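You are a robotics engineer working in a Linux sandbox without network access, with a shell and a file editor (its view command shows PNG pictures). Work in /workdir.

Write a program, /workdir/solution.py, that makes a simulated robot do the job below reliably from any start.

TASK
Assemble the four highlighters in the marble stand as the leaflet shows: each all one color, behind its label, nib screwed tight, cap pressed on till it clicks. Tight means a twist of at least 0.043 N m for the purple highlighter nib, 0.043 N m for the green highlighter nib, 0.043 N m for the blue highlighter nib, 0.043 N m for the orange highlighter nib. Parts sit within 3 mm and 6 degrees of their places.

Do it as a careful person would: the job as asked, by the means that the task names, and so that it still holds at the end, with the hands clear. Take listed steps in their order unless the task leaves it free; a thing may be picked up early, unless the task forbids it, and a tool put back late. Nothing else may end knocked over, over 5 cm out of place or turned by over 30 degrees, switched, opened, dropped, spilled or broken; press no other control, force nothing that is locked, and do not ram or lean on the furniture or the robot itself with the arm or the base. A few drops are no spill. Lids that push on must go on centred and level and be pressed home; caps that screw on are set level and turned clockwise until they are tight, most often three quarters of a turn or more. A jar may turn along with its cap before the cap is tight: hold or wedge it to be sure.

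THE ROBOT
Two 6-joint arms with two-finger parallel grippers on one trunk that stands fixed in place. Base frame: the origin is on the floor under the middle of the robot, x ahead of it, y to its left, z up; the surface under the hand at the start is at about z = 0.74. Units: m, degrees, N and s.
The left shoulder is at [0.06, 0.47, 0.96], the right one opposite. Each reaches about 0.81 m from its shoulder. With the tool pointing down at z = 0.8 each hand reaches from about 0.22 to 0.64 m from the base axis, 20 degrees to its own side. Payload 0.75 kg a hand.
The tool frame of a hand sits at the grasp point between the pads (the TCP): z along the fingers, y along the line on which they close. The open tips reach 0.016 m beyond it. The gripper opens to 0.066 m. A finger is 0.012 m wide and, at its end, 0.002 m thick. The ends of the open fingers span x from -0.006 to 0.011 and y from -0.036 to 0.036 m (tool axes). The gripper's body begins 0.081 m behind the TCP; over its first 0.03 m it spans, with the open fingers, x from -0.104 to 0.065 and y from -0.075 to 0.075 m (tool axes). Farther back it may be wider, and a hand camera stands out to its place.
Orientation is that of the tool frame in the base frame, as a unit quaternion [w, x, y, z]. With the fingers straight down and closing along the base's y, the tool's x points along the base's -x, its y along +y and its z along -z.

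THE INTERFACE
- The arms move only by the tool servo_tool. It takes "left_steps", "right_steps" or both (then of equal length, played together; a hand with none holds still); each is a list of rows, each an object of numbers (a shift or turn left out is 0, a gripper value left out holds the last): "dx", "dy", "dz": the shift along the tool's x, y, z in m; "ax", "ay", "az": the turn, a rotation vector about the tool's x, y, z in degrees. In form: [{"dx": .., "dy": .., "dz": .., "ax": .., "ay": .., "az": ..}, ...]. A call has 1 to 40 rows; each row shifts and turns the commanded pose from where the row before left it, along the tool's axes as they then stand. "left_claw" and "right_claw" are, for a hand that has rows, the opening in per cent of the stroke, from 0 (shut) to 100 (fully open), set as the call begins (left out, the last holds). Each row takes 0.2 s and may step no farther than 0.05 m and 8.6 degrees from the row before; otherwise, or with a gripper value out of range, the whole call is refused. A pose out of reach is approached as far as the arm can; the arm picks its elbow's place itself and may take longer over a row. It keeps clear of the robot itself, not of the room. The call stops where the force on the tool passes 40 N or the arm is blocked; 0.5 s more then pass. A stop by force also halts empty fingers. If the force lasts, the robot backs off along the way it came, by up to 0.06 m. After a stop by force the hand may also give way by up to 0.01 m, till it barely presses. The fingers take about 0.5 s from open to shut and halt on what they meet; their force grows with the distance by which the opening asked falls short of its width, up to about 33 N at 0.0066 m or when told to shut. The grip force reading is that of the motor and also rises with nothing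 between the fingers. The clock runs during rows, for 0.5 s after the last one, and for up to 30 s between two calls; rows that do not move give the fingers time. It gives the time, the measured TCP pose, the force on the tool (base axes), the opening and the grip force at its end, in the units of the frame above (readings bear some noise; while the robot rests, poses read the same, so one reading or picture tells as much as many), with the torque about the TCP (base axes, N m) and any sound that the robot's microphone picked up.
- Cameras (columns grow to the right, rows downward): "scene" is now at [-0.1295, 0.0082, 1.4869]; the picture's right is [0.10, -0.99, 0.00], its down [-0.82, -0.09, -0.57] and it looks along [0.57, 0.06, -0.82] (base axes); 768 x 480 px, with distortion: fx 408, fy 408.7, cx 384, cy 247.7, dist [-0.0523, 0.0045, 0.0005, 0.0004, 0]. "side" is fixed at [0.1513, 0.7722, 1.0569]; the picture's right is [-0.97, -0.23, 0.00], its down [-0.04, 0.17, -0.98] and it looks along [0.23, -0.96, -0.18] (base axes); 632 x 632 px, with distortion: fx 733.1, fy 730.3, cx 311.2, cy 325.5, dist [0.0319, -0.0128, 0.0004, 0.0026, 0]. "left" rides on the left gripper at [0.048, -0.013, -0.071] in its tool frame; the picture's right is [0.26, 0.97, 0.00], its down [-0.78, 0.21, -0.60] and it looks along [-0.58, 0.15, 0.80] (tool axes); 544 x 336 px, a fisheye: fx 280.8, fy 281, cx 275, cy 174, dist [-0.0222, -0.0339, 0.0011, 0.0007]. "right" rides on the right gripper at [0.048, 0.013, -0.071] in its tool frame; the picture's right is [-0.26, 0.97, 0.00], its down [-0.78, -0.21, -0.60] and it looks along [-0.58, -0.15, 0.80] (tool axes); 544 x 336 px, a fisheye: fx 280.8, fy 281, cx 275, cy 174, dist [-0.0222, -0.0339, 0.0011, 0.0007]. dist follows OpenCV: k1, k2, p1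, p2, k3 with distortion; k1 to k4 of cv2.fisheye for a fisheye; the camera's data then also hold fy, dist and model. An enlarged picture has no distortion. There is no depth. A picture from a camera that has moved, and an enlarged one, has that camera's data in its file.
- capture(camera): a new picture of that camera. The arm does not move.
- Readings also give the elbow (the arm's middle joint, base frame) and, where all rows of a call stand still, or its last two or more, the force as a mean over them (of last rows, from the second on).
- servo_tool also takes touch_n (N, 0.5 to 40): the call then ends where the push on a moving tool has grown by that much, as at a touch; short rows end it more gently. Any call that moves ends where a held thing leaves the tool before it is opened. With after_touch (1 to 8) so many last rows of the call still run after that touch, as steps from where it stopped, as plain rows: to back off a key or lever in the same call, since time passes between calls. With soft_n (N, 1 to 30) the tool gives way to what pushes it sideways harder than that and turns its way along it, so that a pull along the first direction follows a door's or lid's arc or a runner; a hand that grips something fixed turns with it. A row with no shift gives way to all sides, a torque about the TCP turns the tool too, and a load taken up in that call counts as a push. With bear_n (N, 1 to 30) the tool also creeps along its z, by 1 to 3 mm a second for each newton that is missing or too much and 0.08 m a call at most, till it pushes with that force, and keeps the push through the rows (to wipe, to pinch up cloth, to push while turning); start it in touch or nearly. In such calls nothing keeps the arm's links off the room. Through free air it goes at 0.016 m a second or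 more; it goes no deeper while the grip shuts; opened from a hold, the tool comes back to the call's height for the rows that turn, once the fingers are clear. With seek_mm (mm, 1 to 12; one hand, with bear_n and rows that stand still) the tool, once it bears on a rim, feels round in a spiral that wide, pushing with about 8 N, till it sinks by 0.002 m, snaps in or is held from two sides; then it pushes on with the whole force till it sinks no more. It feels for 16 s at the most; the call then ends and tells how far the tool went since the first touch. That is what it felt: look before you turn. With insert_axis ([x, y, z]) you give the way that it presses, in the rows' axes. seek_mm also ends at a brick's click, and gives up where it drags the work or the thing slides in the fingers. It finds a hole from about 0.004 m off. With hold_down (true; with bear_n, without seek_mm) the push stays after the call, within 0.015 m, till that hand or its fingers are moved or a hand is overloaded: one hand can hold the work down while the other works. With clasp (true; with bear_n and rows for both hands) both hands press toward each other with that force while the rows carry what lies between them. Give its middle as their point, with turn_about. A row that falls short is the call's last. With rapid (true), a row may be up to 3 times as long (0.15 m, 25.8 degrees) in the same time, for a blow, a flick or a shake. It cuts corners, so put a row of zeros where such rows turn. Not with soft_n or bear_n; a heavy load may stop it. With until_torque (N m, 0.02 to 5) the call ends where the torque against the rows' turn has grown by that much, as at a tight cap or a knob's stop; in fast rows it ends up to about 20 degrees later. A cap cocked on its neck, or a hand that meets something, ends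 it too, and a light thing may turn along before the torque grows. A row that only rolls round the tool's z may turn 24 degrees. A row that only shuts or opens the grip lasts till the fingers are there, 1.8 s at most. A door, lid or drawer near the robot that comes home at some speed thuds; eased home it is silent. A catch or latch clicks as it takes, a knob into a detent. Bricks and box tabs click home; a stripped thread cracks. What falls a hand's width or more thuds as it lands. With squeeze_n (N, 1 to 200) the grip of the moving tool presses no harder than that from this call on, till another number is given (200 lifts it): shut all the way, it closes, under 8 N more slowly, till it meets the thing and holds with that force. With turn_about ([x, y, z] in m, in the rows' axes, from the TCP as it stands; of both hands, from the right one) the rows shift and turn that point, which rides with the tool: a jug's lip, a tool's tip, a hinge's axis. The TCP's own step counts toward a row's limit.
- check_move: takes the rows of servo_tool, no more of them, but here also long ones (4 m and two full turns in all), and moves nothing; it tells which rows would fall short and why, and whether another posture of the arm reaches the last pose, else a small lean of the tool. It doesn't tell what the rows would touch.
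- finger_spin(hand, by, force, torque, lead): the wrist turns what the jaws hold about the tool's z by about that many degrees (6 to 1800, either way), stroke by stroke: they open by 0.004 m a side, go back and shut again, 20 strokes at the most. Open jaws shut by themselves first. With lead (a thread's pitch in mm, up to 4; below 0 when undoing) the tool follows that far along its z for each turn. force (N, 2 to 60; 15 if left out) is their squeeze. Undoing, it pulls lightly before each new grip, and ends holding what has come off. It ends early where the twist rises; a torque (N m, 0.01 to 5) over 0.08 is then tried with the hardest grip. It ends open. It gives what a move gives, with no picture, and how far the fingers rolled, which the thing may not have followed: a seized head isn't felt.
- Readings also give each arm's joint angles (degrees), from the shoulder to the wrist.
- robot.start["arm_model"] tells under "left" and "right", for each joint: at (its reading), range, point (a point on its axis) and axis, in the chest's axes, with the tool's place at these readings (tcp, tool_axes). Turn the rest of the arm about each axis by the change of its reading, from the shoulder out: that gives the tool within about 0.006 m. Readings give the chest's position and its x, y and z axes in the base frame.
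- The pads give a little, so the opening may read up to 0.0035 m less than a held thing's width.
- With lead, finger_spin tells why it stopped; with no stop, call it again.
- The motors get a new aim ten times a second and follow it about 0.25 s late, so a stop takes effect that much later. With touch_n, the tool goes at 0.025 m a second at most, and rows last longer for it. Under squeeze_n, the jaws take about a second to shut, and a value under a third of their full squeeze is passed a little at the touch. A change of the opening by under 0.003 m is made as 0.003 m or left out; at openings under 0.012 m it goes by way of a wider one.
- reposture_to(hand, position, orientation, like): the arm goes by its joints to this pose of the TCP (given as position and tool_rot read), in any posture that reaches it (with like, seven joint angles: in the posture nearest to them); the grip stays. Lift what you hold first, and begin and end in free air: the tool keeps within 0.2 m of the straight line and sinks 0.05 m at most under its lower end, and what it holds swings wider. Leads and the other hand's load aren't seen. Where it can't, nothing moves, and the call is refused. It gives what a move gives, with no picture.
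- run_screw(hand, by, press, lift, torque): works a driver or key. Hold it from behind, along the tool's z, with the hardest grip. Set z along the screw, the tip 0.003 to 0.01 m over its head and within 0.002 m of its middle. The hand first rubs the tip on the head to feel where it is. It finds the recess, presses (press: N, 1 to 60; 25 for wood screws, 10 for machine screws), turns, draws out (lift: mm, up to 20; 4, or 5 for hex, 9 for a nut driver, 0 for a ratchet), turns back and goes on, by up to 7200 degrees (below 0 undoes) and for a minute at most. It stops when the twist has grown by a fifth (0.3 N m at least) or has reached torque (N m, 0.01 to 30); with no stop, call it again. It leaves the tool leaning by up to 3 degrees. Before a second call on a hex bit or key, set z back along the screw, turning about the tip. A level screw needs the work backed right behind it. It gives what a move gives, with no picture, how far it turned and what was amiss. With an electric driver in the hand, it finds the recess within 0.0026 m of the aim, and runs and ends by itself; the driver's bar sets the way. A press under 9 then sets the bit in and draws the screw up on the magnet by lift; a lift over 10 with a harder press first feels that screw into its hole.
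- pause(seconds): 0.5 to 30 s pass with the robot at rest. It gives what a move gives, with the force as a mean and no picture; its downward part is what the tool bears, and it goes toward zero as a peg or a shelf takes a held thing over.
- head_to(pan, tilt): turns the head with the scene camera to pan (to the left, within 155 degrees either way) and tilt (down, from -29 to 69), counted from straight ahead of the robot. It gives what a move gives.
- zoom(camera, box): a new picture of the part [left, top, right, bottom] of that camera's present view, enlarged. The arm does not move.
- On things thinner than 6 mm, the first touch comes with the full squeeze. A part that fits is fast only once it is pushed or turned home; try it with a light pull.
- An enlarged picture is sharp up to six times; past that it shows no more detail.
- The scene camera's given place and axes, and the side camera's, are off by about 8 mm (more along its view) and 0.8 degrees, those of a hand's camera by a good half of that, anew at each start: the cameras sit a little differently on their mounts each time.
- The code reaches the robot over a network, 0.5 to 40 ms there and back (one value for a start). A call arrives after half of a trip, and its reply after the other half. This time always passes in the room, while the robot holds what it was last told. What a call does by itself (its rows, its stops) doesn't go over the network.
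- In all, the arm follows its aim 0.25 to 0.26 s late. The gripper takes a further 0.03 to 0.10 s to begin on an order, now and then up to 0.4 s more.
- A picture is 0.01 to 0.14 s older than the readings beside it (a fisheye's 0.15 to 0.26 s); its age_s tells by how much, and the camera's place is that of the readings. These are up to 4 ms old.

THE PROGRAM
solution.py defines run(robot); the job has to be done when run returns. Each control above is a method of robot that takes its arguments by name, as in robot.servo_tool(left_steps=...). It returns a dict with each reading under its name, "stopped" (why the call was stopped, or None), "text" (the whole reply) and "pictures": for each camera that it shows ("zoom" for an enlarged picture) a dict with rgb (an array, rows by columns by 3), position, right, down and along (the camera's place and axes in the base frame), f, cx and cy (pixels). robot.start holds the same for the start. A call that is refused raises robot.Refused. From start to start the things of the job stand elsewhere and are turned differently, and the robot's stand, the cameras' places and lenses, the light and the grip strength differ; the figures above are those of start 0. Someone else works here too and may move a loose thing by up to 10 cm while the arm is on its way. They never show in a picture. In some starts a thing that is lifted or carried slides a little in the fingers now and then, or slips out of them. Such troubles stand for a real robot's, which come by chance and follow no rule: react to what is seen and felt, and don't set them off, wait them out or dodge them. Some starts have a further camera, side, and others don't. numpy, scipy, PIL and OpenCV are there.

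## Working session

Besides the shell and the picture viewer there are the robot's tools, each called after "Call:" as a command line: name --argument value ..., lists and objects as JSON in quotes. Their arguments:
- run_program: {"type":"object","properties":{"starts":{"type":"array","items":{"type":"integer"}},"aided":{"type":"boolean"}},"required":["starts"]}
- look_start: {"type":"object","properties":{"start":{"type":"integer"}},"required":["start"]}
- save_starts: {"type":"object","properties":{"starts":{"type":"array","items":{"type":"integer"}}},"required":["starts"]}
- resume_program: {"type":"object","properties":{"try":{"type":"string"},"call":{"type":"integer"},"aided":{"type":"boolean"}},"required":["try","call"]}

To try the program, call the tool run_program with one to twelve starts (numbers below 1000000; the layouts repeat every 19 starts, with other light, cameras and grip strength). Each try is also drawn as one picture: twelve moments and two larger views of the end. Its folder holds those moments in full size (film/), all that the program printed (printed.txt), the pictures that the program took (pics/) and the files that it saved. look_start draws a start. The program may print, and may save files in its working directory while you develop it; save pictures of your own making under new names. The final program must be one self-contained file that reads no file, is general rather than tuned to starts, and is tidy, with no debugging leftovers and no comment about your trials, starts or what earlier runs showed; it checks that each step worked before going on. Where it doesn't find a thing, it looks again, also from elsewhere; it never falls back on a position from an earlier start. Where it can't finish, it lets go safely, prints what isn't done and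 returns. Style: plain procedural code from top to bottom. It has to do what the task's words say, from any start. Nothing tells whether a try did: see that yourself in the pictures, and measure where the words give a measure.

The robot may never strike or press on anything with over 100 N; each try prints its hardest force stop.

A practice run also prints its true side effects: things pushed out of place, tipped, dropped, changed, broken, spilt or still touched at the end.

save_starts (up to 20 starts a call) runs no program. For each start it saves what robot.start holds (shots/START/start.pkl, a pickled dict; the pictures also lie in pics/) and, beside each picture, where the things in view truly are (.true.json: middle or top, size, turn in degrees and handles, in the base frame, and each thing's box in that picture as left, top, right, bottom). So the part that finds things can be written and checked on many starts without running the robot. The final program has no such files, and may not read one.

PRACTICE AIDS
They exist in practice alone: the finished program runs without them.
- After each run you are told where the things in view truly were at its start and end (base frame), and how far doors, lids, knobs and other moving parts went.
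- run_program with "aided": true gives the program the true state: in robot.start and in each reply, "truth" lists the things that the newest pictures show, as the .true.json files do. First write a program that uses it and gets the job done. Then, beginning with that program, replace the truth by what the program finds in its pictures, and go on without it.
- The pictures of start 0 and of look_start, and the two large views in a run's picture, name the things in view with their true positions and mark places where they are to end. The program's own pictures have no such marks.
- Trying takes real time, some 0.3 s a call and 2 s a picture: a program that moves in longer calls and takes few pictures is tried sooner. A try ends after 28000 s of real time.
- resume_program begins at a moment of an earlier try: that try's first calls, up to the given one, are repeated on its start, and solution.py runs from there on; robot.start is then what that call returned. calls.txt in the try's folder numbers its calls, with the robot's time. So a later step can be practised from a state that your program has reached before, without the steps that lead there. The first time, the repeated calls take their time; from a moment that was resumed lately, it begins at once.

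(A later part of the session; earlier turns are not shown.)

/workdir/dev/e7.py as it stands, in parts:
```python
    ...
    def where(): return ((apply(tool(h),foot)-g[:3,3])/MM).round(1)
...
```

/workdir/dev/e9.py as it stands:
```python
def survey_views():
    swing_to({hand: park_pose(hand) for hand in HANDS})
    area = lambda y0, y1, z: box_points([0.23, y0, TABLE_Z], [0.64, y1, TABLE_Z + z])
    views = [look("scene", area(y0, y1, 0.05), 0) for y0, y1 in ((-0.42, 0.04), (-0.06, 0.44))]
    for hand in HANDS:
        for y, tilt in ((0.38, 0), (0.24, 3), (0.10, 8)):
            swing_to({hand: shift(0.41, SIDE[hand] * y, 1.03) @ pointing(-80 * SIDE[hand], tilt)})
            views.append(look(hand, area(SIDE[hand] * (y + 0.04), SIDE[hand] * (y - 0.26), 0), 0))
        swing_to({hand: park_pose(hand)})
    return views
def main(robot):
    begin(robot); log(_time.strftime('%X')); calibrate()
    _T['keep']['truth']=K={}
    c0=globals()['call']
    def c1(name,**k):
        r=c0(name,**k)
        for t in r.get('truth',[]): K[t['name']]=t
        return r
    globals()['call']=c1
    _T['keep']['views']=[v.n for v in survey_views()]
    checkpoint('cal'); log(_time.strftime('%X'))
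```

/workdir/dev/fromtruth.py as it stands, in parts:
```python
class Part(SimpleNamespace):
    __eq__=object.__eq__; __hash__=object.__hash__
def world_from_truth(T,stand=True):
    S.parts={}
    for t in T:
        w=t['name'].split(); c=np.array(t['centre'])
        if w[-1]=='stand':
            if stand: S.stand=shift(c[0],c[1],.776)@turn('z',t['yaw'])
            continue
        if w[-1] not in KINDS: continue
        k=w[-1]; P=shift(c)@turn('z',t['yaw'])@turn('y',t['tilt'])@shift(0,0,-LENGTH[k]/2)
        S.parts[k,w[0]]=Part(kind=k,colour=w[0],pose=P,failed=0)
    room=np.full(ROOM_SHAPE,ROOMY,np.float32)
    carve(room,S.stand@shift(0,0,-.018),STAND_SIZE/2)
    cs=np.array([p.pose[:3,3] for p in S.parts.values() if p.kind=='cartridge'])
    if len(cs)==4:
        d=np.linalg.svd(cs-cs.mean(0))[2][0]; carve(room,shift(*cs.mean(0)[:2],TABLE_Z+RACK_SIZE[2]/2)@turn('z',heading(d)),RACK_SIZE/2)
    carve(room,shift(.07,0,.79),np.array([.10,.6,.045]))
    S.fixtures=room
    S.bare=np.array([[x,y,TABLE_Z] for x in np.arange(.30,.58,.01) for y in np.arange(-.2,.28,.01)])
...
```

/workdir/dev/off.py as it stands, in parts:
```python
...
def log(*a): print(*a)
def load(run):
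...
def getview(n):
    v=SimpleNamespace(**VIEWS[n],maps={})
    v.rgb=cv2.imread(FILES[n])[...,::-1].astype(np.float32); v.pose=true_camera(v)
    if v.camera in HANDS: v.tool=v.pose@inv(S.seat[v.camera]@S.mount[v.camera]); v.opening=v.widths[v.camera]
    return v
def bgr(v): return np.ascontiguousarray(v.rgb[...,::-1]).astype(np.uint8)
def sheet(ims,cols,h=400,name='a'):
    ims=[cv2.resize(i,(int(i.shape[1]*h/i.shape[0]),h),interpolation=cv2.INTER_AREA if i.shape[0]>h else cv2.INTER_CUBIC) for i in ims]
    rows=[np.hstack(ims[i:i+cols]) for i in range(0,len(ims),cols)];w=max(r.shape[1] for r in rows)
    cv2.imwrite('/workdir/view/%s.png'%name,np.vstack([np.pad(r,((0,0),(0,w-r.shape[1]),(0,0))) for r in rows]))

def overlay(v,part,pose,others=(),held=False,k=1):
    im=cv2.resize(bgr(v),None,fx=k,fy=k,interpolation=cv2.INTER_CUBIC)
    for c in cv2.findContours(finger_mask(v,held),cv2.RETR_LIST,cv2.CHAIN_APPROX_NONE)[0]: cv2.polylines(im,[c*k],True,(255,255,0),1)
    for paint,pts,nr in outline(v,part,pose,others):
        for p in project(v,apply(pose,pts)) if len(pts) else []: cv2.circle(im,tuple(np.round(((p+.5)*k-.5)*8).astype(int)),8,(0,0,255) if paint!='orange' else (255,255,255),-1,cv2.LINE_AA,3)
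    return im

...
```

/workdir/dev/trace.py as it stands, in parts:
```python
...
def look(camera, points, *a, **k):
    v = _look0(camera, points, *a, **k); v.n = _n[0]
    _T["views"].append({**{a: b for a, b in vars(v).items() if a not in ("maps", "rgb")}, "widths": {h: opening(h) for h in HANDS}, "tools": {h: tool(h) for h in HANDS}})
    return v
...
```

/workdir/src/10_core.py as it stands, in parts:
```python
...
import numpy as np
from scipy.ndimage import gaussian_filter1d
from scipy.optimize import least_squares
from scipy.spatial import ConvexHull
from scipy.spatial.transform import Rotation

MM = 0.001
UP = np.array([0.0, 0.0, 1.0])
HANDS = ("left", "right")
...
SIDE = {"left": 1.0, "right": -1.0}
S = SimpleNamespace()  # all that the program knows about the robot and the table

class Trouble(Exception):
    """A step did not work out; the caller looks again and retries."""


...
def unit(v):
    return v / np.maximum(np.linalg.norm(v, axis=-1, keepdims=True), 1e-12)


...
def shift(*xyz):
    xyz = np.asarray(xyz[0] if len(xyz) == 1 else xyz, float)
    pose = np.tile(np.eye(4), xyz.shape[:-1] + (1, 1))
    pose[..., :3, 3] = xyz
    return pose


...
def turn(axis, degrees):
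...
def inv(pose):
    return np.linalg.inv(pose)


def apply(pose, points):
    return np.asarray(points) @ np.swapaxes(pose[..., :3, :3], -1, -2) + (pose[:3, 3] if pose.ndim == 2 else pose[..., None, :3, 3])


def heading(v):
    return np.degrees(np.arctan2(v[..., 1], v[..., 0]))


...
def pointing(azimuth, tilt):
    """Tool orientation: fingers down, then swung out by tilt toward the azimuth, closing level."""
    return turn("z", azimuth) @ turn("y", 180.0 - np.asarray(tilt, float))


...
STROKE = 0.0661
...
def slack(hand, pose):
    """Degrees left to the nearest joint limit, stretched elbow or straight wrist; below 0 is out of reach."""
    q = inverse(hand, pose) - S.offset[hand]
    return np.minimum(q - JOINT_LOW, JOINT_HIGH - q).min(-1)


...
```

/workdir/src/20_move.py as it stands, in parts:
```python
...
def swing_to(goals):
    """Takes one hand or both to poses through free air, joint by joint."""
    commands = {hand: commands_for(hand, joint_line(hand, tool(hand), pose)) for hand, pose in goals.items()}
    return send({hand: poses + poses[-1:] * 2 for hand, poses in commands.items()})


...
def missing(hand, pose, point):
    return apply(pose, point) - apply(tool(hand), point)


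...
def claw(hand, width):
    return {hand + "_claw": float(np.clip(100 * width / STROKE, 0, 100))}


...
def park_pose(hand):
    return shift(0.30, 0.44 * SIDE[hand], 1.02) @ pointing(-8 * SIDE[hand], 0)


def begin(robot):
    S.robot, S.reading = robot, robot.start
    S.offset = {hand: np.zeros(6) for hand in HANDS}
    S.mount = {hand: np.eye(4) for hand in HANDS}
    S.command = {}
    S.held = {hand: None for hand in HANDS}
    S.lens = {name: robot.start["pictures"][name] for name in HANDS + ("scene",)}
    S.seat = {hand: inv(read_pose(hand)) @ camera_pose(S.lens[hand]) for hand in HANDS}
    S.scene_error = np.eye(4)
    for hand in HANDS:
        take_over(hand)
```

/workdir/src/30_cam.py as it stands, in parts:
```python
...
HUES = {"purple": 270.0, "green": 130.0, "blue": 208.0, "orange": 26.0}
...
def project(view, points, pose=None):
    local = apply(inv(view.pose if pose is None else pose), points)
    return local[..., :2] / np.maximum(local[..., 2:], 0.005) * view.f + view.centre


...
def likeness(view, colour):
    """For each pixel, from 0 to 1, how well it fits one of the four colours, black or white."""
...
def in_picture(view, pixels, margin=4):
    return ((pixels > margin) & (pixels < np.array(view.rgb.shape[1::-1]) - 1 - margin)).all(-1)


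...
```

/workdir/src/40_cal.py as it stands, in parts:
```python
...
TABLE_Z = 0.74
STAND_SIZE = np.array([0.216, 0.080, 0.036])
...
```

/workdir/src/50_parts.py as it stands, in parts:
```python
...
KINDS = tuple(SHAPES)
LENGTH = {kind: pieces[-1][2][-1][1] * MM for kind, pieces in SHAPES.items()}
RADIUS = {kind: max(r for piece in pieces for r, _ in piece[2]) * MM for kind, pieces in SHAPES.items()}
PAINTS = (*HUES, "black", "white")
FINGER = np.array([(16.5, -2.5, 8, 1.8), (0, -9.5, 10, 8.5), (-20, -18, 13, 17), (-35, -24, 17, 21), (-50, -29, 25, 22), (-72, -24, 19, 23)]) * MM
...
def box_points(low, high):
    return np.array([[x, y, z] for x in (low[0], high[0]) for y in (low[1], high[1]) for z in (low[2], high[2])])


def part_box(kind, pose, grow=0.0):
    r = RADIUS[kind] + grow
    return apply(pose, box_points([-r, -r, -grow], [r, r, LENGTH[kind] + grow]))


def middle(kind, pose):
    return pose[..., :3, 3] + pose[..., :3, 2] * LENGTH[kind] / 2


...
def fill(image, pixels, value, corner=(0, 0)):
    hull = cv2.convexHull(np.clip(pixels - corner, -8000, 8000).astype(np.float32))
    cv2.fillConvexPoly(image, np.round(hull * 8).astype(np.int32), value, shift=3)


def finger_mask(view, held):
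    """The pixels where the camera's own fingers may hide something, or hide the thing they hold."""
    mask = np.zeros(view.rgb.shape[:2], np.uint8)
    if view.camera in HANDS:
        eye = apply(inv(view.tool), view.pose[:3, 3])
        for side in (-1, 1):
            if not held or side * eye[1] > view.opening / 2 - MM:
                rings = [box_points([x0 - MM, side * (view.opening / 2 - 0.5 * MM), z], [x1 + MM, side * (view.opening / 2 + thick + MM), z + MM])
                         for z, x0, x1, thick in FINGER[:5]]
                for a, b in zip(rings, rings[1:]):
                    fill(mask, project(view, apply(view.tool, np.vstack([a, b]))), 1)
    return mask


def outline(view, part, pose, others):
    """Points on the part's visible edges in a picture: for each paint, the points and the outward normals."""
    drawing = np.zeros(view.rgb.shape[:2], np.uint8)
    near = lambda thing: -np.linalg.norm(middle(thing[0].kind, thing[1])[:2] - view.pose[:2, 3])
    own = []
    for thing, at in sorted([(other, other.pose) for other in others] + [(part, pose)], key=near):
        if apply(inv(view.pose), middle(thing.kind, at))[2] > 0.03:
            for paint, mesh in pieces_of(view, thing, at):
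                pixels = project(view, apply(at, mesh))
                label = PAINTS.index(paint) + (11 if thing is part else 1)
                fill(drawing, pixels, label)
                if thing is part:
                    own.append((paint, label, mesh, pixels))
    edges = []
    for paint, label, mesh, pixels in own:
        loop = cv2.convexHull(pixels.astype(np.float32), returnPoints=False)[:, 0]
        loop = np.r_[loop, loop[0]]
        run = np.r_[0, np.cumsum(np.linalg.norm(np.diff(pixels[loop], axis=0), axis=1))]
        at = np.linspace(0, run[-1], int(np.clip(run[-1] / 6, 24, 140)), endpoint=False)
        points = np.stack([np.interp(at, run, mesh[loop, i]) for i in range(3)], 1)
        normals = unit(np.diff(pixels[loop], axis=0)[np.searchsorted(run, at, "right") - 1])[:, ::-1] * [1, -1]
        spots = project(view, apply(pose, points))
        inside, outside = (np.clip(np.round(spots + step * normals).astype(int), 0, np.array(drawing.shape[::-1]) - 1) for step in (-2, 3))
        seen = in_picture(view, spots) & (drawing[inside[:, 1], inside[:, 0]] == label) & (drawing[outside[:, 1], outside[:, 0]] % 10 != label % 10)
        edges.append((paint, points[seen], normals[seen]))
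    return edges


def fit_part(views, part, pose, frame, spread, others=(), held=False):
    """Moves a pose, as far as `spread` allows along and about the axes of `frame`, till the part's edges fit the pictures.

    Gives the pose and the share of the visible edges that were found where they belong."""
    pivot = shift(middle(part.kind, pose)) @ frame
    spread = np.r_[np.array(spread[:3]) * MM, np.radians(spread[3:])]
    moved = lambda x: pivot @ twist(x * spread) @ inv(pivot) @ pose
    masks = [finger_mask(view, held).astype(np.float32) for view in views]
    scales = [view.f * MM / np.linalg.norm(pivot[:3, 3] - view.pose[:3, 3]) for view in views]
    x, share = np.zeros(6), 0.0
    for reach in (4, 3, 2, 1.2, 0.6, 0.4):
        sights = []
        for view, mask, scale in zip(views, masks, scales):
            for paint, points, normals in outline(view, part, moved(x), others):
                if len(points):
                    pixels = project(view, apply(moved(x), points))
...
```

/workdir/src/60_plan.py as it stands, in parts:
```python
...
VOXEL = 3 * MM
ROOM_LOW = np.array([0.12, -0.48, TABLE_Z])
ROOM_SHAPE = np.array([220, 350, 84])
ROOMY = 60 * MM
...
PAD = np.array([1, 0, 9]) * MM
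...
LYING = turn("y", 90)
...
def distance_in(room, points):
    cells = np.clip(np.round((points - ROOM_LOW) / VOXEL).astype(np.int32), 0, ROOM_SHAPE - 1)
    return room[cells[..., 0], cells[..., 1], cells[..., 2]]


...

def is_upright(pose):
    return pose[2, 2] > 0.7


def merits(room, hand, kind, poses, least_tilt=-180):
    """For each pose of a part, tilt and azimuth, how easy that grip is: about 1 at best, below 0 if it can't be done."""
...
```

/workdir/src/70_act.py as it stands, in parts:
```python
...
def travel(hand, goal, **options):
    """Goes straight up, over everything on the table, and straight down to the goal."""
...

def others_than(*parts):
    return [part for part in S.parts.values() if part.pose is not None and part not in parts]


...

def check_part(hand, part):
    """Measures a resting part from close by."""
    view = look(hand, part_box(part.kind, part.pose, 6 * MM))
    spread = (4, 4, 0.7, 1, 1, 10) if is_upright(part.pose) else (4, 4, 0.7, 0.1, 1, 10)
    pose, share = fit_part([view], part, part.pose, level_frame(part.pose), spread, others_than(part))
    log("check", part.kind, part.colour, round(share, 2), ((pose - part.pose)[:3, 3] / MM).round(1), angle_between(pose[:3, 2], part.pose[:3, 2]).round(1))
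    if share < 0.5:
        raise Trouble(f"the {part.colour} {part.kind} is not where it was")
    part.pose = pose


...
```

Call:
run_program --starts '[20,21,22]' --aided true

```text
start 20: the program ran to its end; ended at 110 s after 66 calls; force stops 0; side effects: none; picture: runs/023_start20/film.png
truly, at the start (base frame, m): marble desk stand middle [0.437, 0.107, 0.758], turned -111.0 degrees; purple highlighter barrel middle [0.331, 0.223, 0.783], turned -101.0 degrees; purple ink cartridge middle [0.311, 0.061, 0.782], turned -99.0 degrees; green highlighter barrel middle [0.407, 0.321, 0.783], turned 90.0 degrees; green ink cartridge middle [0.298, -0.022, 0.782], turned -99.0 degrees; blue highlighter barrel middle [0.583, 0.34, 0.783], turned -178.0 degrees; blue ink cartridge middle [0.318, 0.102, 0.782], turned -99.0 degrees; orange highlighter barrel middle [0.302, 0.305, 0.783], turned 62.0 degrees; orange ink cartridge middle [0.305, 0.019, 0.782], turned -99.0 degrees; purple highlighter nib middle [0.374, -0.071, 0.761], turned -100.0 degrees; purple barrel cap middle [0.473, -0.145, 0.764], turned -97.0 degrees; green highlighter nib middle [0.468, -0.046, 0.749], turned 126.0 degrees; green barrel cap middle [0.328, -0.19, 0.764], turned -75.0 degrees; blue highlighter nib middle [0.464, -0.095, 0.761], turned -103.0 degrees; blue barrel cap middle [0.3, -0.139, 0.764], turned -114.0 degrees; orange highlighter nib middle [0.328, -0.075, 0.761], turned -73.0 degrees
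truly, at the end (base frame, m): marble desk stand middle [0.437, 0.107, 0.758], turned -111.0 degrees; purple highlighter barrel middle [0.331, 0.223, 0.783], turned -101.0 degrees; purple ink cartridge middle [0.311, 0.061, 0.782], turned -99.0 degrees; green highlighter barrel middle [0.407, 0.321, 0.783], turned 90.0 degrees; green ink cartridge middle [0.298, -0.022, 0.782], turned -99.0 degrees; blue highlighter barrel middle [0.583, 0.34, 0.783], turned -178.0 degrees; blue ink cartridge middle [0.318, 0.102, 0.782], turned -99.0 degrees; orange highlighter barrel middle [0.302, 0.305, 0.783], turned 62.0 degrees; orange ink cartridge middle [0.305, 0.019, 0.782], turned -99.0 degrees; purple highlighter nib middle [0.374, -0.071, 0.761], turned -100.0 degrees; purple barrel cap middle [0.473, -0.145, 0.764], turned -97.0 degrees; green highlighter nib middle [0.468, -0.046, 0.749], turned 126.0 degrees; green barrel cap middle [0.328, -0.19, 0.764], turned -75.0 degrees; blue highlighter nib middle [0.464, -0.095, 0.761], turned -103.0 degrees; blue barrel cap middle [0.3, -0.139, 0.764], turned -114.0 degrees; orange highlighter nib middle [0.328, -0.075, 0.761], turned -73.0 degrees

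start 21: the program ran to its end; ended at 108 s after 66 calls; force stops 0; side effects: none; picture: runs/023_start21/film.png
truly, at the start (base frame, m): marble desk stand middle [0.478, 0.058, 0.758], turned -80.0 degrees; purple highlighter barrel middle [0.478, 0.233, 0.783], turned -40.0 degrees; purple ink cartridge middle [0.347, 0.009, 0.782], turned -88.0 degrees; green highlighter barrel middle [0.343, 0.167, 0.783], turned -42.0 degrees; green ink cartridge middle [0.35, -0.075, 0.782], turned -88.0 degrees; blue highlighter barrel middle [0.343, 0.251, 0.783], turned -177.0 degrees; blue ink cartridge middle [0.345, 0.051, 0.782], turned -88.0 degrees; orange highlighter barrel middle [0.302, 0.116, 0.783], turned -32.0 degrees; orange ink cartridge middle [0.348, -0.033, 0.782], turned -88.0 degrees; purple highlighter nib middle [0.411, -0.139, 0.749], turned 46.0 degrees; purple barrel cap middle [0.561, -0.225, 0.764], turned -126.0 degrees; green highlighter nib middle [0.533, -0.137, 0.761], turned -97.0 degrees; green barrel cap middle [0.345, -0.22, 0.764], turned -95.0 degrees; blue highlighter nib middle [0.486, -0.098, 0.749], turned 133.0 degrees; blue barrel cap middle [0.458, -0.244, 0.764], turned -110.0 degrees; orange highlighter nib middle [0.405, -0.201, 0.761], turned -69.0 degrees
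truly, at the end (base frame, m): marble desk stand middle [0.478, 0.058, 0.758], turned -80.0 degrees; purple highlighter barrel middle [0.478, 0.233, 0.783], turned -40.0 degrees; purple ink cartridge middle [0.347, 0.009, 0.782], turned -88.0 degrees; green highlighter barrel middle [0.343, 0.167, 0.783], turned -42.0 degrees; green ink cartridge middle [0.35, -0.075, 0.782], turned -88.0 degrees; blue highlighter barrel middle [0.343, 0.251, 0.783], turned -177.0 degrees; blue ink cartridge middle [0.345, 0.051, 0.782], turned -88.0 degrees; orange highlighter barrel middle [0.302, 0.116, 0.783], turned -32.0 degrees; orange ink cartridge middle [0.348, -0.033, 0.782], turned -88.0 degrees; purple highlighter nib middle [0.411, -0.139, 0.749], turned 46.0 degrees; purple barrel cap middle [0.561, -0.225, 0.764], turned -126.0 degrees; green highlighter nib middle [0.533, -0.137, 0.761], turned -97.0 degrees; green barrel cap middle [0.345, -0.22, 0.764], turned -95.0 degrees; blue highlighter nib middle [0.486, -0.098, 0.749], turned 133.0 degrees; blue barrel cap middle [0.458, -0.244, 0.764], turned -110.0 degrees; orange highlighter nib middle [0.405, -0.201, 0.761], turned -69.0 degrees

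start 22: the program ran to its end; ended at 106 s after 66 calls; force stops 0; side effects: none; picture: runs/023_start22/film.png
truly, at the start (base frame, m): marble desk stand middle [0.497, 0.039, 0.758], turned -69.0 degrees; purple highlighter barrel middle [0.3, -0.009, 0.783], turned -20.0 degrees; purple ink cartridge middle [0.378, 0.085, 0.782], turned -95.0 degrees; green highlighter barrel middle [0.295, 0.047, 0.783], turned -68.0 degrees; green ink cartridge middle [0.371, 0.002, 0.782], turned -95.0 degrees; blue highlighter barrel middle [0.401, 0.221, 0.783], turned 168.0 degrees; blue ink cartridge middle [0.381, 0.127, 0.782], turned -95.0 degrees; orange highlighter barrel middle [0.525, 0.286, 0.783], turned -100.0 degrees; orange ink cartridge middle [0.374, 0.044, 0.782], turned -95.0 degrees; purple highlighter nib middle [0.34, -0.06, 0.749], turned 76.0 degrees; purple barrel cap middle [0.624, -0.186, 0.764], turned -88.0 degrees; green highlighter nib middle [0.552, -0.115, 0.761], turned -72.0 degrees; green barrel cap middle [0.371, -0.203, 0.764], turned -65.0 degrees; blue highlighter nib middle [0.425, -0.108, 0.761], turned -124.0 degrees; blue barrel cap middle [0.535, -0.223, 0.764], turned -113.0 degrees; orange highlighter nib middle [0.322, -0.114, 0.761], turned -91.0 degrees
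truly, at the end (base frame, m): marble desk stand middle [0.497, 0.039, 0.758], turned -69.0 degrees; purple highlighter barrel middle [0.3, -0.009, 0.783], turned -20.0 degrees; purple ink cartridge middle [0.378, 0.085, 0.782], turned -95.0 degrees; green highlighter barrel middle [0.295, 0.047, 0.783], turned -68.0 degrees; green ink cartridge middle [0.371, 0.002, 0.782], turned -95.0 degrees; blue highlighter barrel middle [0.401, 0.221, 0.783], turned 168.0 degrees; blue ink cartridge middle [0.381, 0.127, 0.782], turned -95.0 degrees; orange highlighter barrel middle [0.525, 0.286, 0.783], turned -100.0 degrees; orange ink cartridge middle [0.374, 0.044, 0.782], turned -95.0 degrees; purple highlighter nib middle [0.34, -0.06, 0.749], turned 76.0 degrees; purple barrel cap middle [0.624, -0.186, 0.764], turned -88.0 degrees; green highlighter nib middle [0.552, -0.115, 0.761], turned -72.0 degrees; green barrel cap middle [0.371, -0.203, 0.764], turned -65.0 degrees; blue highlighter nib middle [0.425, -0.108, 0.761], turned -124.0 degrees; blue barrel cap middle [0.535, -0.223, 0.764], turned -113.0 degrees; orange highlighter nib middle [0.322, -0.114, 0.761], turned -91.0 degrees
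```

```bash
cd /workdir; for d in runs/023*; do echo $d; cut -c1-200 $d/log.txt; done
```

```text
runs/023_start20
[2 2s] 22:39:24
[49 86s] calibration 21 [0.1 3.5 3.8 3.2 3.8 3.8 1.9 4.2 1.1 2.5 3.7 2.2 6.8 8.6 7.4 3.2 2.8 3.6 2.3 2.1 9.3] {'left': array([ 0.9827, -0.2195,  0.2074, -2.2925,  0.3413, -1.3871]), 'right': array([-0
[66 110s] CHECKPOINT cal 66
[66 110s] 22:40:45
[66 110s] real time 82
runs/023_start21
[2 2s] 22:39:25
[49 84s] calibration 21 [0.2 3.1 4.5 3.7 4.2 2.7 3.  2.  3.4 2.  4.1 3.4 3.7 3.8 2.9 2.8 4.9 3.3 5.4 4.5 3.1] {'left': array([ 1.1247, -0.0147,  0.155 , -3.3551, -0.9716,  1.286 ]), 'right': array([-0
[66 108s] CHECKPOINT cal 66
[66 108s] 22:40:46
[66 108s] real time 82
runs/023_start22
[2 2s] 22:39:25
[49 82s] calibration 21 [0.1 0.7 0.7 2.1 1.4 1.4 2.  1.5 2.4 3.2 4.  1.7 0.8 2.9 2.3 2.2 1.6 1.9 1.8 1.5 1.5] {'left': array([ 0.6665, -0.3354, -0.1397, -2.2789,  0.0586,  0.3998]), 'right': array([-0
[66 106s] CHECKPOINT cal 66
[66 106s] 22:40:46
[66 106s] real time 81
```

```bash
cd /workdir; python3 - <<'E'
exec(open('/workdir/dev/off.py').read())
load('023_start20')
vs=[getview(n) for n in TR['keep']['views']]
print([(v.rgb.shape,round(v.f)) for v in vs]); print(list(TR['keep']['truth']))
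a=np.hstack([bgr(v) for v in vs[:2]]); 
b=[cv2.resize(bgr(v),(512,int(512*v.rgb.shape[0]/v.rgb.shape[1]))) for v in vs[2:]]
H=max(i.shape[0] for i in b); b=[np.pad(i,((0,H-i.shape[0]),(0,0),(0,0))) for i in b]
rows=[a,np.hstack(b[:3]),np.hstack(b[3:])]; W=max(r.shape[1] for r in rows)
cv2.imwrite('view/a.png',np.vstack([np.pad(r,((0,0),(0,W-r.shape[1]),(0,0))) for r in rows]))
E
```

```text
[((480, 768, 3), 1216), ((480, 768, 3), 1194), ((544, 544, 3), 344), ((544, 544, 3), 345), ((544, 544, 3), 338), ((544, 544, 3), 346), ((544, 544, 3), 343), ((544, 544, 3), 338)]
['marble desk stand', 'purple highlighter barrel', 'purple ink cartridge', 'green highlighter barrel', 'green ink cartridge', 'blue highlighter barrel', 'blue ink cartridge', 'orange highlighter barrel', 'orange ink cartridge', 'purple highlighter nib', 'purple barrel cap', 'green highlighter nib', 'green barrel cap', 'blue highlighter nib', 'blue barrel cap', 'orange highlighter nib']
```

View /workdir/view/a.png

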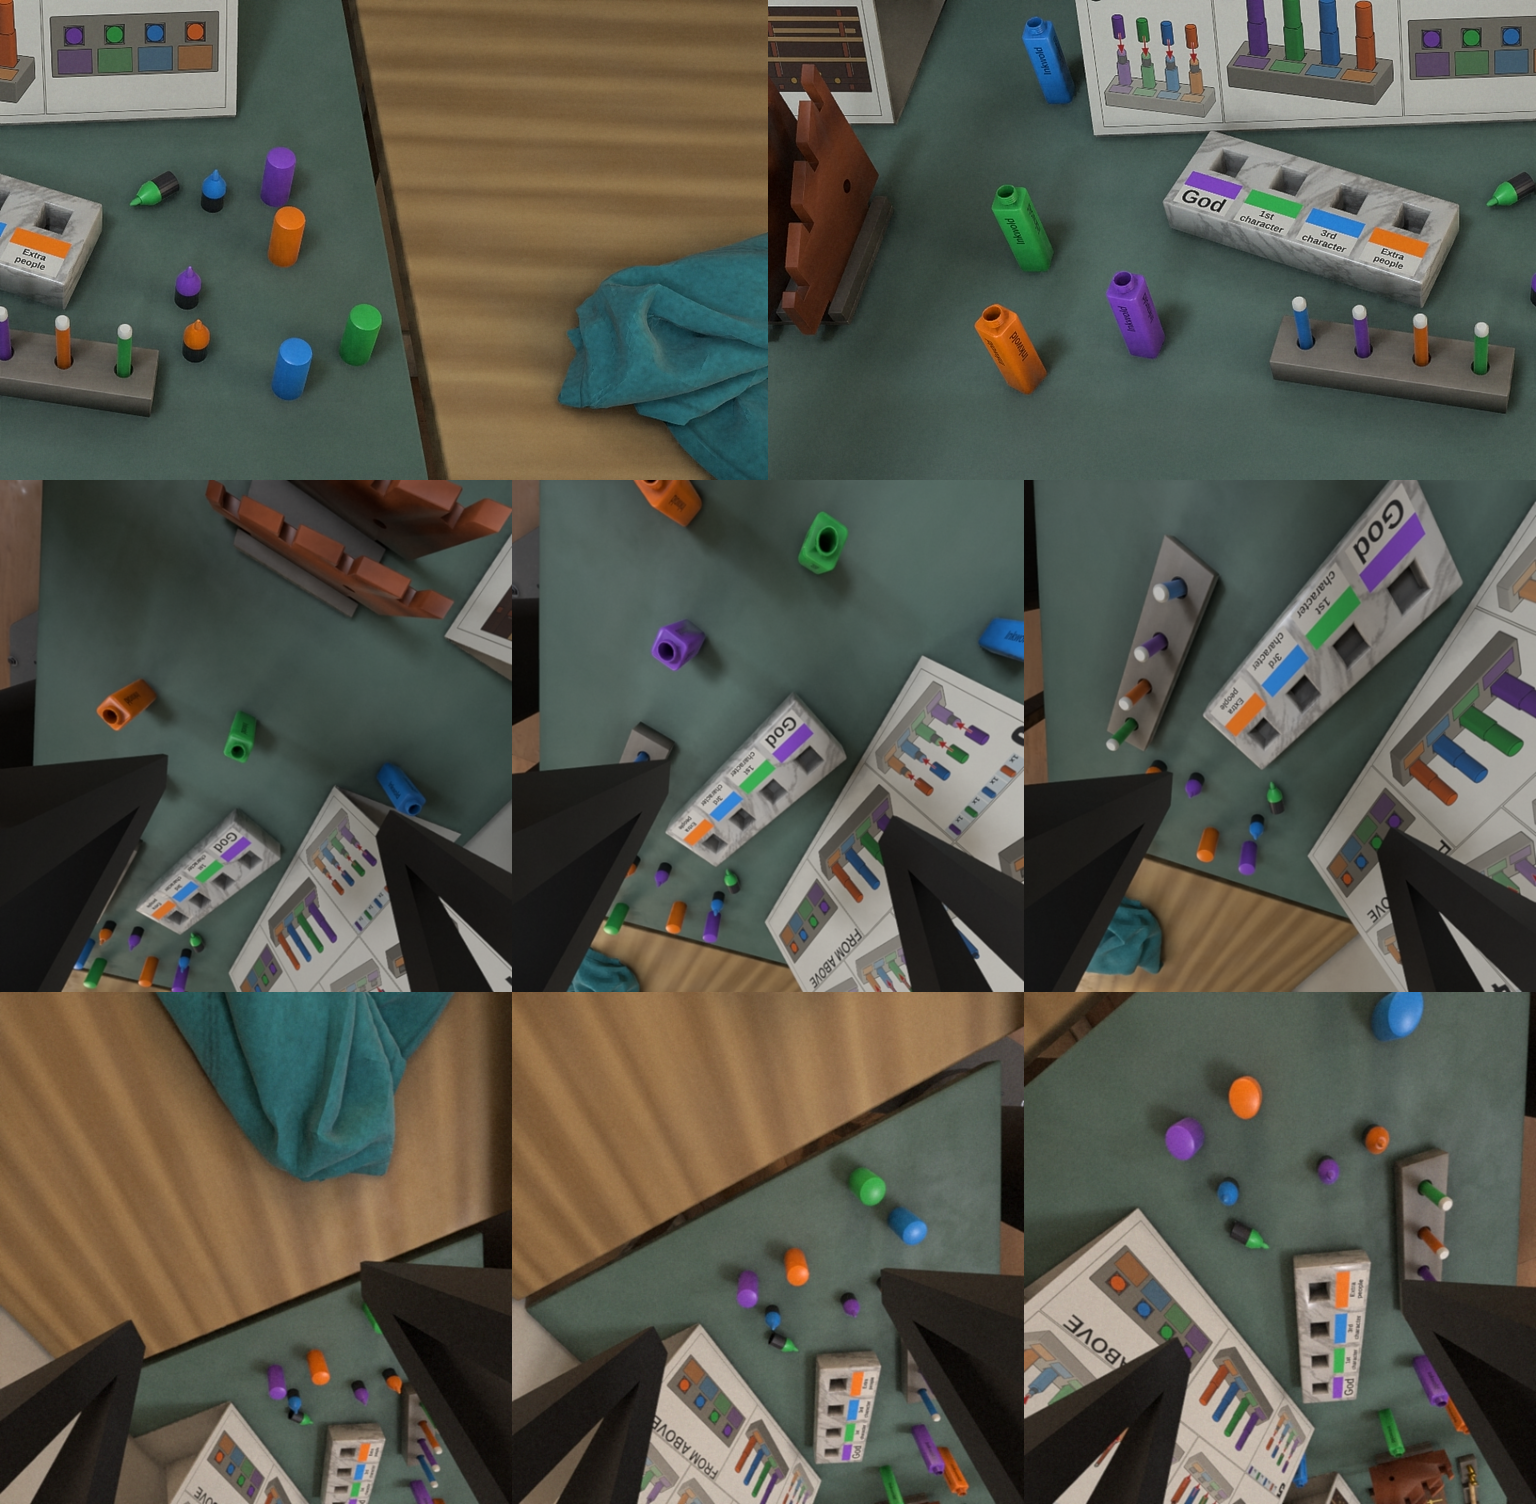

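```bash
cd /workdir; cat > src/65_survey.py <<'E'


# ---------------------------------------------------------------- surveying the table

LOW_THING, TALL_THING = 0.028, 0.14
CELLS = np.moveaxis(np.mgrid[:ROOM_SHAPE[0], :ROOM_SHAPE[1], :1], 0, -1)[:, :, 0] * VOXEL + ROOM_LOW
# Where a part shows its colour: rings (radius, height) along it, and the rings at both ends of the colour.
PROBES = {"barrel": ([(12.5, z) for z in (6, 22, 39, 56, 72)], [(12.5, 0), (12.5, 78), (6.6, 86)]),
          "cartridge": ([(4.5, z) for z in (28, 40, 52, 63)], [(4.5, 5), (4.5, 69)]),
          "nib": ([(9.1, 21), (7.5, 27), (4, 33)], [(9.1, 18), (9.1, 24), (1, 41)]),
          "cap": ([(11.4, z) for z in (5, 17, 30, 43)], [(11.4, 0), (11.4, 47)])}


def work_area(y0, y1, height):
    return box_points([0.23, S.stand[1, 3] + y0, TABLE_Z], [0.65, S.stand[1, 3] + y1, TABLE_Z + height])


def park():
    for hand in HANDS:
        if np.linalg.norm(missing(hand, park_pose(hand), PAD)) > 0.03:
            travel(hand, park_pose(hand), **claw(hand, STROKE))


def survey_views(lean):
    """Two pictures from the head and two from each hand, from above."""
    park()
    views = [look("scene", work_area(y0, y1, 0.07), 0) for y0, y1 in ((-0.42, 0.04), (-0.04, 0.42))]
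    for hand in HANDS:
        for y in np.array([0.30, 0.14]) * SIDE[hand]:
            poses = shift(0.40 + lean, S.stand[1, 3] + y, 1.03) @ pointing(-80 * SIDE[hand], np.arange(0, 40, 4))
            swing_to({hand: poses[np.argmax(slack(hand, poses) > 8)]})
            views.append(look(hand, work_area(y + 0.04 * SIDE[hand], y - 0.26 * SIDE[hand], 0), 0))
        swing_to({hand: park_pose(hand)})
    return views


def shown(view, image, points):
    """The image's values where the points show, and whether they are in sight there."""
    pixels = project(view, points)
    column, row = np.moveaxis(np.clip(np.round(pixels), 0, np.array(image.shape[::-1]) - 1).astype(int), -1, 0)
    return image[row, column], in_picture(view, pixels) & (finger_mask(view)[row, column] == 0)


def colour_share(views, colour, points):
    values, seen = np.array([shown(view, likeness(view, colour), points) for view in views]).swapaxes(0, 1)
    return (values * seen).sum(0) / np.maximum(seen.sum(0), 1)


def resemblance(views, kind, colour, poses):
    """For each pose, up to 1, how far the pictures show the colour inside the part's outline and not around it."""
    rings, ends = (np.array(table) * MM for table in PROBES[kind])
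    foot, axis = poses[:, None, :3, 3], poses[:, None, :3, 2]
    spine, radii = foot + axis * rings[:, 1:], rings[:, :1]
    total, weight = 0.0, 0.3
    for view in views:
        ray = unit(spine.mean(1, keepdims=True) - view.pose[:3, 3])
        across = unit(np.cross(axis, ray))
        along = np.cross(ray, across)
        stretch, end_on = (axis * along).sum(-1), abs((axis * ray).sum(-1))
        tips = []
        for side in (-1, 1):
            reach = side * stretch * ends[:, 1] + end_on * ends[:, 0]
            radius, height = ends[reach.argmax(1)].T[..., None, None]
            tips.append((foot + axis * height, side * along, end_on[..., None] * radius))
        inner = np.hstack([spine + share * radii * across for share in (-0.5, 0.5)] + [at + way * (r - 3 * MM) for at, way, r in tips] * 2)
        outer = np.hstack([spine + side * (radii + 4 * MM) * across for side in (-1, 1)] + [at + way * (r + 4 * MM) for at, way, r in tips] * 2)
        (inside, seen), (outside, _) = (shown(view, likeness(view, colour), points) for points in (inner, outer))
        score = inside.mean(1) - outside.mean(1)
        if kind == "nib":
            collar = shown(view, np.maximum(likeness(view, "black"), likeness(view, colour)), foot + axis * [[4 * MM], [11 * MM]])[0]
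            score *= 0.6 + 0.4 * collar.mean(1)
        counts = (seen.mean(1) > 0.9) * (2.0 if view.camera == "scene" else 1.0)
        total, weight = total + counts * score, weight + counts
    return total / weight


def footprint(points, grow):
    mask = np.zeros(CELLS.shape[:2], np.uint8)
    fill(mask, (points[:, 1::-1] - ROOM_LOW[1::-1]) / VOXEL, 1)
    return distance_transform_edt(mask == 0) * VOXEL <= grow


def stand_box():
    return apply(S.stand, box_points(-STAND_SIZE * [0.5, 0.5, 1], STAND_SIZE * [0.5, 0.5, 0]))


def bare_table(views):
    """The grid cells where some picture shows the table's own colour."""
    bare = np.zeros(CELLS.shape[:2], bool)
    near = footprint(stand_box(), 0.2) & (CELLS[..., 0] > 0.28) & (CELLS[..., 0] < S.stand[0, 3] + 0.04)
    for view in views:
        light = np.log(cv2.GaussianBlur(view.rgb, (0, 0), 1.2) + 6)
        tints, seen = np.array([shown(view, light[..., i] - light[..., 1], CELLS) for i in (0, 2)]).swapaxes(0, 1)
        seen = (seen[0] > 0) & (shown(view, light[..., 1], CELLS)[0] > 3.2)
        if view is views[0] or (seen & bare).sum() > 300:
            table = np.median(tints[:, seen & (near & (CELLS[..., 1] > S.stand[1, 3] - 0.15) if view is views[0] else bare)], axis=1)
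            alike = seen & (np.linalg.norm(tints - table[:, None, None], axis=0) < 0.45 * np.linalg.norm(table))
            bare |= binary_opening(alike, np.ones((3, 3)))
    patches, _ = label(bare)
    return np.isin(patches, np.unique(patches[near & bare]))


def map_fixtures(bare):
    """Takes whatever hides the table, other than the parts, for an obstacle: low if it is small, else tall."""
    hidden = footprint(CELLS[bare], 0) & ~binary_dilation(bare) & ~footprint(stand_box(), 6 * MM)
    for part in others_than():
        if part_box(part.kind, part.pose)[:, 2].min() < TABLE_Z + 3 * MM:
            hidden &= ~footprint(part_box(part.kind, part.pose), 6 * MM)
    patches, _ = label(binary_dilation(binary_opening(hidden, np.ones((3, 3)))))
    small = np.bincount(patches.ravel())[patches] * VOXEL ** 2 < 0.011
    small &= ~np.isin(patches, patches[~footprint(stand_box(), 0.24)]) | (CELLS[..., 0] < S.stand[0, 3] - 0.12)
    heights = np.where(patches > 0, np.where(small, LOW_THING, TALL_THING), 0)
    behind = CELLS[..., 0] - np.maximum.accumulate(np.where(patches == 0, CELLS[..., 0], 0), axis=0)
    heights = np.where(CELLS[..., 0] > S.stand[0, 3] + 0.03, np.minimum(heights, 2 * behind), heights)  # leaflets lean back
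    heights[CELLS[..., 0] < 0.17] = 0.095  # the robot's own base
    heights[footprint(stand_box(), 0)] = STAND_SIZE[2]
    solid = np.arange(ROOM_SHAPE[2]) * VOXEL < heights[..., None]
    S.fixtures = np.minimum(distance_transform_edt(~solid) * VOXEL, ROOMY).astype(np.float32)
    S.heights = heights
    S.bare = CELLS[::3, ::3][(distance_transform_edt(binary_fill_holes(bare)) * VOXEL > 0.05)[::3, ::3] & bare[::3, ::3]]


def guesses_for(views, kind, colour, spots):
    """Poses, standing and lying, that put the part where the pictures show its colour."""
    centre = np.mean(PROBES[kind][0], axis=0)[1] * MM
    standing = spots + UP * (5 * MM if kind == "cartridge" else 0)
    lying = spots + UP * RADIUS[kind]
    standing, lying = (points[colour_share(views, colour, points + UP * up) > 0.5] for points, up in ((standing, centre), (lying, 0)))
    yaws = np.arange(0, 180 if kind in ("cap", "cartridge") else 360, 5 if kind == "cartridge" else 10)
    return np.concatenate([shift(standing), (shift(lying)[:, None] @ turn("z", yaws) @ LYING @ shift(0, 0, -centre)).reshape(-1, 4, 4)])


def find_part(views, part, spots):
    """The part's pose, measured in all pictures, or None."""
    kind = part.kind
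    poses = guesses_for(views, kind, part.colour, spots)
    for other in others_than(part):
        local = apply(inv(other.pose), middle(kind, poses))
        poses = poses[np.hypot(np.hypot(*local[:, :2].T), local[:, 2] - np.clip(local[:, 2], 0, LENGTH[other.kind])) > RADIUS[other.kind] + RADIUS[kind] / 2]
    if not len(poses):
        return None
    scores = resemblance(views, kind, part.colour, poses)
    pose = poses[scores.argmax()]
    twins = [pose]
    if kind == "barrel":
        twins = [pose @ turn("z", yaw) for yaw in (0, 30, 60)] if is_upright(pose) else [pose, reversed_pose(kind, pose)]
    fits = [fit_part(views, part, twin, level_frame(twin), resting_spread(twin), others_than(part)) for twin in twins]
    pose, share = max(fits, key=lambda fit: fit[1])
    log("find", part.colour, kind, len(poses), scores.max().round(2), round(share, 2), middle(kind, pose).round(4), is_upright(pose))
    return pose if scores.max() > 0.35 else None
E
python3 - <<'E'
import re
s=open('/workdir/src/10_core.py').read()
s=s.replace("from scipy.ndimage import gaussian_filter1d\n","from scipy.ndimage import binary_dilation, binary_fill_holes, binary_opening, distance_transform_edt, gaussian_filter1d, label\n").replace("from scipy.spatial import ConvexHull\n","")
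s=s.replace('''class Trouble(Exception):''','''class Part:
    """A barrel, cartridge, nib or cap. Its pose is that of its lower end, and None while it is held or lost."""

    def __init__(self, kind, colour, pose=None, **more):
        self.kind, self.colour, self.pose = kind, colour, pose
        self.placed, self.attempts, self.failed = False, 0, 0
        vars(self).update(more)

    def __str__(self):
        return f"the {self.colour} {self.kind}"


class Trouble(Exception):''')
open('/workdir/src/10_core.py','w').write(s)
s=open('/workdir/src/50_parts.py').read()
a=s.index("def finger_mask"); b=s.index("def outline")
s=s[:a]+'''def finger_mask(view):
    """The pixels where the camera's own fingers may hide something, or the thing that they hold."""
    if "fingers" not in view.maps:
        mask = view.maps["fingers"] = np.zeros(view.rgb.shape[:2], np.uint8)
        for side in (-1, 1) if view.camera in HANDS else ():
            face = view.opening / 2
            rings = [box_points([x0 - MM, side * (face + 0.5 * MM + max(-0.1 * z, 0)), z], [x1 + MM, side * (face + thick + 2 * MM), z + MM])
                     for z, x0, x1, thick in FINGER[:5]]
            for a, b in zip(rings, rings[1:]):
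                fill(mask, project(view, apply(view.tool, np.vstack([a, b]))), 1 if side * SIDE[view.camera] > 0 else 2)
    return view.maps["fingers"]


def reversed_pose(kind, pose):
    return pose @ shift(0, 0, LENGTH[kind]) @ turn("y", 180)


def is_upright(pose):
    return pose[2, 2] > 0.7


def level_frame(pose):
    return turn("z", heading(pose[:3, 2]))


def resting_spread(pose):
    """How far, in mm and degrees along and about the axes of its level frame, a resting part may be from a guess."""
    return (4, 4, 0.7, 0.5, 0.5, 12) if is_upright(pose) else (4, 4, 0.7, 0.1, 1, 10)


def others_than(*parts):
    return [part for part in S.parts.values() if part.pose is not None and part not in parts]


'''+s[b:]
s=s.replace("masks = [finger_mask(view, held).astype(np.float32) for view in views]","masks = [(finger_mask(view) > held).astype(np.float32) for view in views]")
s=s.replace("near = lambda thing: -np.linalg.norm(middle(thing[0].kind, thing[1])[:2] - view.pose[:2, 3])","near = lambda thing: -np.linalg.norm((middle(thing[0].kind, thing[1]) - view.pose[:3, 3]) * [1, 1, 0.3])")
s=s.replace("sorted([(other, other.pose) for other in others] + [(part, pose)], key=near)","sorted([(other, other.pose) for other in others if not (other.placed and other.kind == \"cartridge\")] + [(part, pose)], key=near)")
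s=s.replace("label = PAINTS","mark = PAINTS").replace("fill(drawing, pixels, label)","fill(drawing, pixels, mark)").replace("(paint, label, mesh, pixels)","(paint, mark, mesh, pixels)").replace("paint, label, mesh, pixels in own","paint, mark, mesh, pixels in own").replace("== label) &","== mark) &").replace("!= label % 10","!= mark % 10")
s=s.replace("""        edges.append((paint, points[seen], normals[seen]))""","""        edges.append((paint, points[seen & in_sight(view, apply(pose, points))], normals[seen & in_sight(view, apply(pose, points))]))""")
s=s.replace("""        edges.append((paint, points[seen & in_sight(view, apply(pose, points))], normals[seen & in_sight(view, apply(pose, points))]))""","""        seen &= in_sight(view, apply(pose, points))
        edges.append((paint, points[seen], normals[seen]))""")
s=s.replace("def outline(",'''def in_sight(view, points):
    """Whether neither the stand nor another fixed thing hides these points."""
    rays = points[:, None] + unit(view.pose[:3, 3] - points)[:, None] * np.linspace(0, 0.08, 21)[:, None]
    return distance_in(S.fixtures, rays).min(1) > 0


def outline(''')
open('/workdir/src/50_parts.py','w').write(s)
s=open('/workdir/src/60_plan.py').read()
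s=s.replace('''def is_upright(pose):
    return pose[2, 2] > 0.7


''','').replace("ROOM_LOW = np.array([0.12, -0.48, TABLE_Z])","ROOM_LOW = np.array([0.12, -0.51, TABLE_Z])").replace("np.array([220, 350, 84])","np.array([210, 370, 72])")
open('/workdir/src/60_plan.py','w').write(s)
s=open('/workdir/src/70_act.py').read()
a=s.index("def others_than"); b=s.index("def check_part")
s=s[:a]+s[b:]
open('/workdir/src/70_act.py','w').write(s)
s=open('/workdir/src/20_move.py').read()
s=s.replace("    S.scene_error = np.eye(4)\n","    S.scene_error = np.eye(4)\n    S.parts = {(kind, colour): Part(kind, colour) for kind in KINDS for colour in HUES}\n    S.fixtures = np.full(ROOM_SHAPE, ROOMY, np.float32)\n")
open('/workdir/src/20_move.py','w').write(s)
s=open('/workdir/dev/fromtruth.py').read(); s=s[s.index("def world_from"):]; open('/workdir/dev/fromtruth.py','w').write(s)
s=open('/workdir/dev/off.py').read().replace("finger_mask(v,held)","(finger_mask(v)>held).astype(np.uint8)"); open('/workdir/dev/off.py','w').write(s)
s=open('/workdir/dev/e9.py').read(); s=s[s.index("def main"):].replace("survey_views()","survey_views(0)"); open('/workdir/dev/e9.py','w').write(s)
E
cat > dev/s1.py <<'E'
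exec(open('/workdir/dev/off.py').read())
import time
ims=[]
for run in sys.argv[1:]:
    load(run); print(run); T=TR['keep']['truth']
    views=[getview(n) for n in TR['keep']['views']]
    S.parts={(k,c):Part(k,c) for k in KINDS for c in HUES}; S.fixtures=np.full(ROOM_SHAPE,ROOMY,np.float32)
    t=time.time(); bare=bare_table(views); spots=CELLS[footprint(CELLS[bare],0)&~footprint(stand_box(),0)]
    for k in ('barrel','cap','cartridge','nib'):
        for c in HUES:
            p=S.parts[k,c]; p.pose=find_part(views,p,spots)
            tt=[t_ for n,t_ in T.items() if n.split()[0]==c and n.split()[-1]==k]
            if tt and p.pose is not None: print('      err',((middle(k,p.pose)-tt[0]['centre'])/MM).round(1),tt[0]['yaw'],tt[0]['tilt'],heading(p.pose[:3,0 if is_upright(p.pose) else 2]).round())
    t1=time.time(); map_fixtures(bare); print('time',t1-t,time.time()-t1)
    im=np.dstack([bare*90,S.heights*1800,S.heights*1800]).astype(np.uint8)
    for p in others_than(): im[footprint(part_box(p.kind,p.pose),0)]=(0,0,255)
    for b in ((S.bare-ROOM_LOW)/VOXEL).round().astype(int): im[b[0],b[1]]=255
    ims.append(im[::-1,::-1])
sheet(ims,3,360)
E
python3 dev/s1.py 023_start20 023_start21 023_start22 | paste - - | cut -c1-150 | head -30
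```

```text
023_start20	find purple cartridge 1 0.28 0.0 [0.294 0.057 0.782] True
time 0.3302438259124756 0.46798253059387207	023_start21
find purple barrel 9047 0.9 0.88 [0.4808 0.23   0.7822] True	      err [ 2.8 -3.  -0.8] -40.0 0 51.0
find green barrel 8989 0.9 0.78 [0.3449 0.1649 0.7825] True	      err [ 1.9 -2.1 -0.5] -42.0 0 52.0
find blue barrel 8692 0.81 0.85 [0.3457 0.249  0.7824] True	      err [ 2.7 -2.  -0.6] -177.0 0 1.0
find orange barrel 122727 0.91 0.97 [0.3045 0.1144 0.7824] True	      err [ 2.5 -1.6 -0.6] -32.0 0 58.0
find purple cap 2933 0.89 0.77 [ 0.561  -0.2279  0.7634] True	      err [-0.  -2.9 -0.6] -126.0 0 -1.0
find green cap 3130 0.86 0.87 [ 0.3451 -0.2218  0.7635] True	      err [ 0.1 -1.8 -0.5] -95.0 0 2.0
find blue cap 3213 0.89 0.78 [ 0.4578 -0.2462  0.7634] True	      err [-0.2 -2.2 -0.6] -110.0 0 0.0
find orange cap 62097 0.91 0.79 [ 0.5077 -0.2036  0.7635] True	find purple cartridge 4633 0.44 0.54 [0.3483 0.0067 0.7812] True
      err [ 1.3 -2.3 -0.8] -88.0 0 0.0	find green cartridge 3982 0.37 0.0 [ 0.3375 -0.2396  0.7445] False
      err [ -12.5 -164.6  -37.5] -88.0 0 80.0	find blue cartridge 4391 0.45 0.51 [0.3467 0.0486 0.7813] True
      err [ 1.7 -2.4 -0.7] -88.0 0 0.0	find orange cartridge 111821 0.67 0.28 [0.7153 0.1238 0.7445] False
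      err [367.3 156.8 -37.5] -88.0 0 32.0	find purple nib 3665 0.64 0.83 [ 0.4121 -0.1424  0.748 ] False
      err [ 1.1 -3.4 -1. ] 46.0 90 49.0	find green nib 3223 0.74 0.72 [ 0.5334 -0.1399  0.7598] True
      err [ 0.4 -2.9 -1.2] -97.0 0 0.0	find blue nib 3733 0.72 0.71 [ 0.4876 -0.101   0.7482] False
      err [ 1.6 -3.  -0.8] 133.0 90 133.0	find orange nib 114816 0.81 0.71 [ 0.4053 -0.203   0.7599] True
      err [ 0.3 -2.  -1.1] -69.0 0 0.0	time 14.247105360031128 0.45482301712036133
023_start22	find purple barrel 7630 0.95 0.98 [ 0.3004 -0.0104  0.7835] True
      err [ 0.4 -1.4  0.5] -20.0 0 69.0	find green barrel 7495 0.91 0.96 [0.2958 0.0452 0.7835] True
      err [ 0.8 -1.8  0.5] -68.0 0 22.0	find blue barrel 8838 0.94 0.9 [0.4023 0.2192 0.7839] True
      err [ 1.3 -1.8  0.9] 168.0 0 78.0	find orange barrel 116917 0.92 0.9 [0.527  0.2842 0.7837] True
      err [ 2.  -1.8  0.7] -100.0 0 -10.0	find purple cap 2557 0.91 0.83 [ 0.6222 -0.1881  0.764 ] True
      err [-1.8 -2.1 -0. ] -88.0 0 -0.0	find green cap 2389 0.93 0.75 [ 0.3708 -0.2044  0.7641] True
      err [-0.2 -1.4  0.1] -65.0 0 -0.0	find blue cap 3030 0.95 0.89 [ 0.5342 -0.2248  0.7641] True
      err [-0.8 -1.8  0.1] -113.0 0 -1.0	find orange cap 58937 0.96 0.88 [ 0.442  -0.1787  0.7641] True
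find purple cartridge 3639 0.53 0.07 [ 0.318  -0.0205  0.7444] False	      err [ -60.  -105.5  -37.6] -95.0 0 168.0
find green cartridge 2319 0.47 0.52 [0.3713 0.0002 0.7828] True	      err [ 0.3 -1.8  0.8] -95.0 0 1.0
find blue cartridge 3616 0.5 0.54 [0.3819 0.1254 0.7829] True	      err [ 0.9 -1.6  0.9] -95.0 0 -0.0
find orange cartridge 105000 0.6 0.33 [0.7133 0.1214 0.7445] False	      err [339.3  77.4 -37.5] -95.0 0 32.0
```

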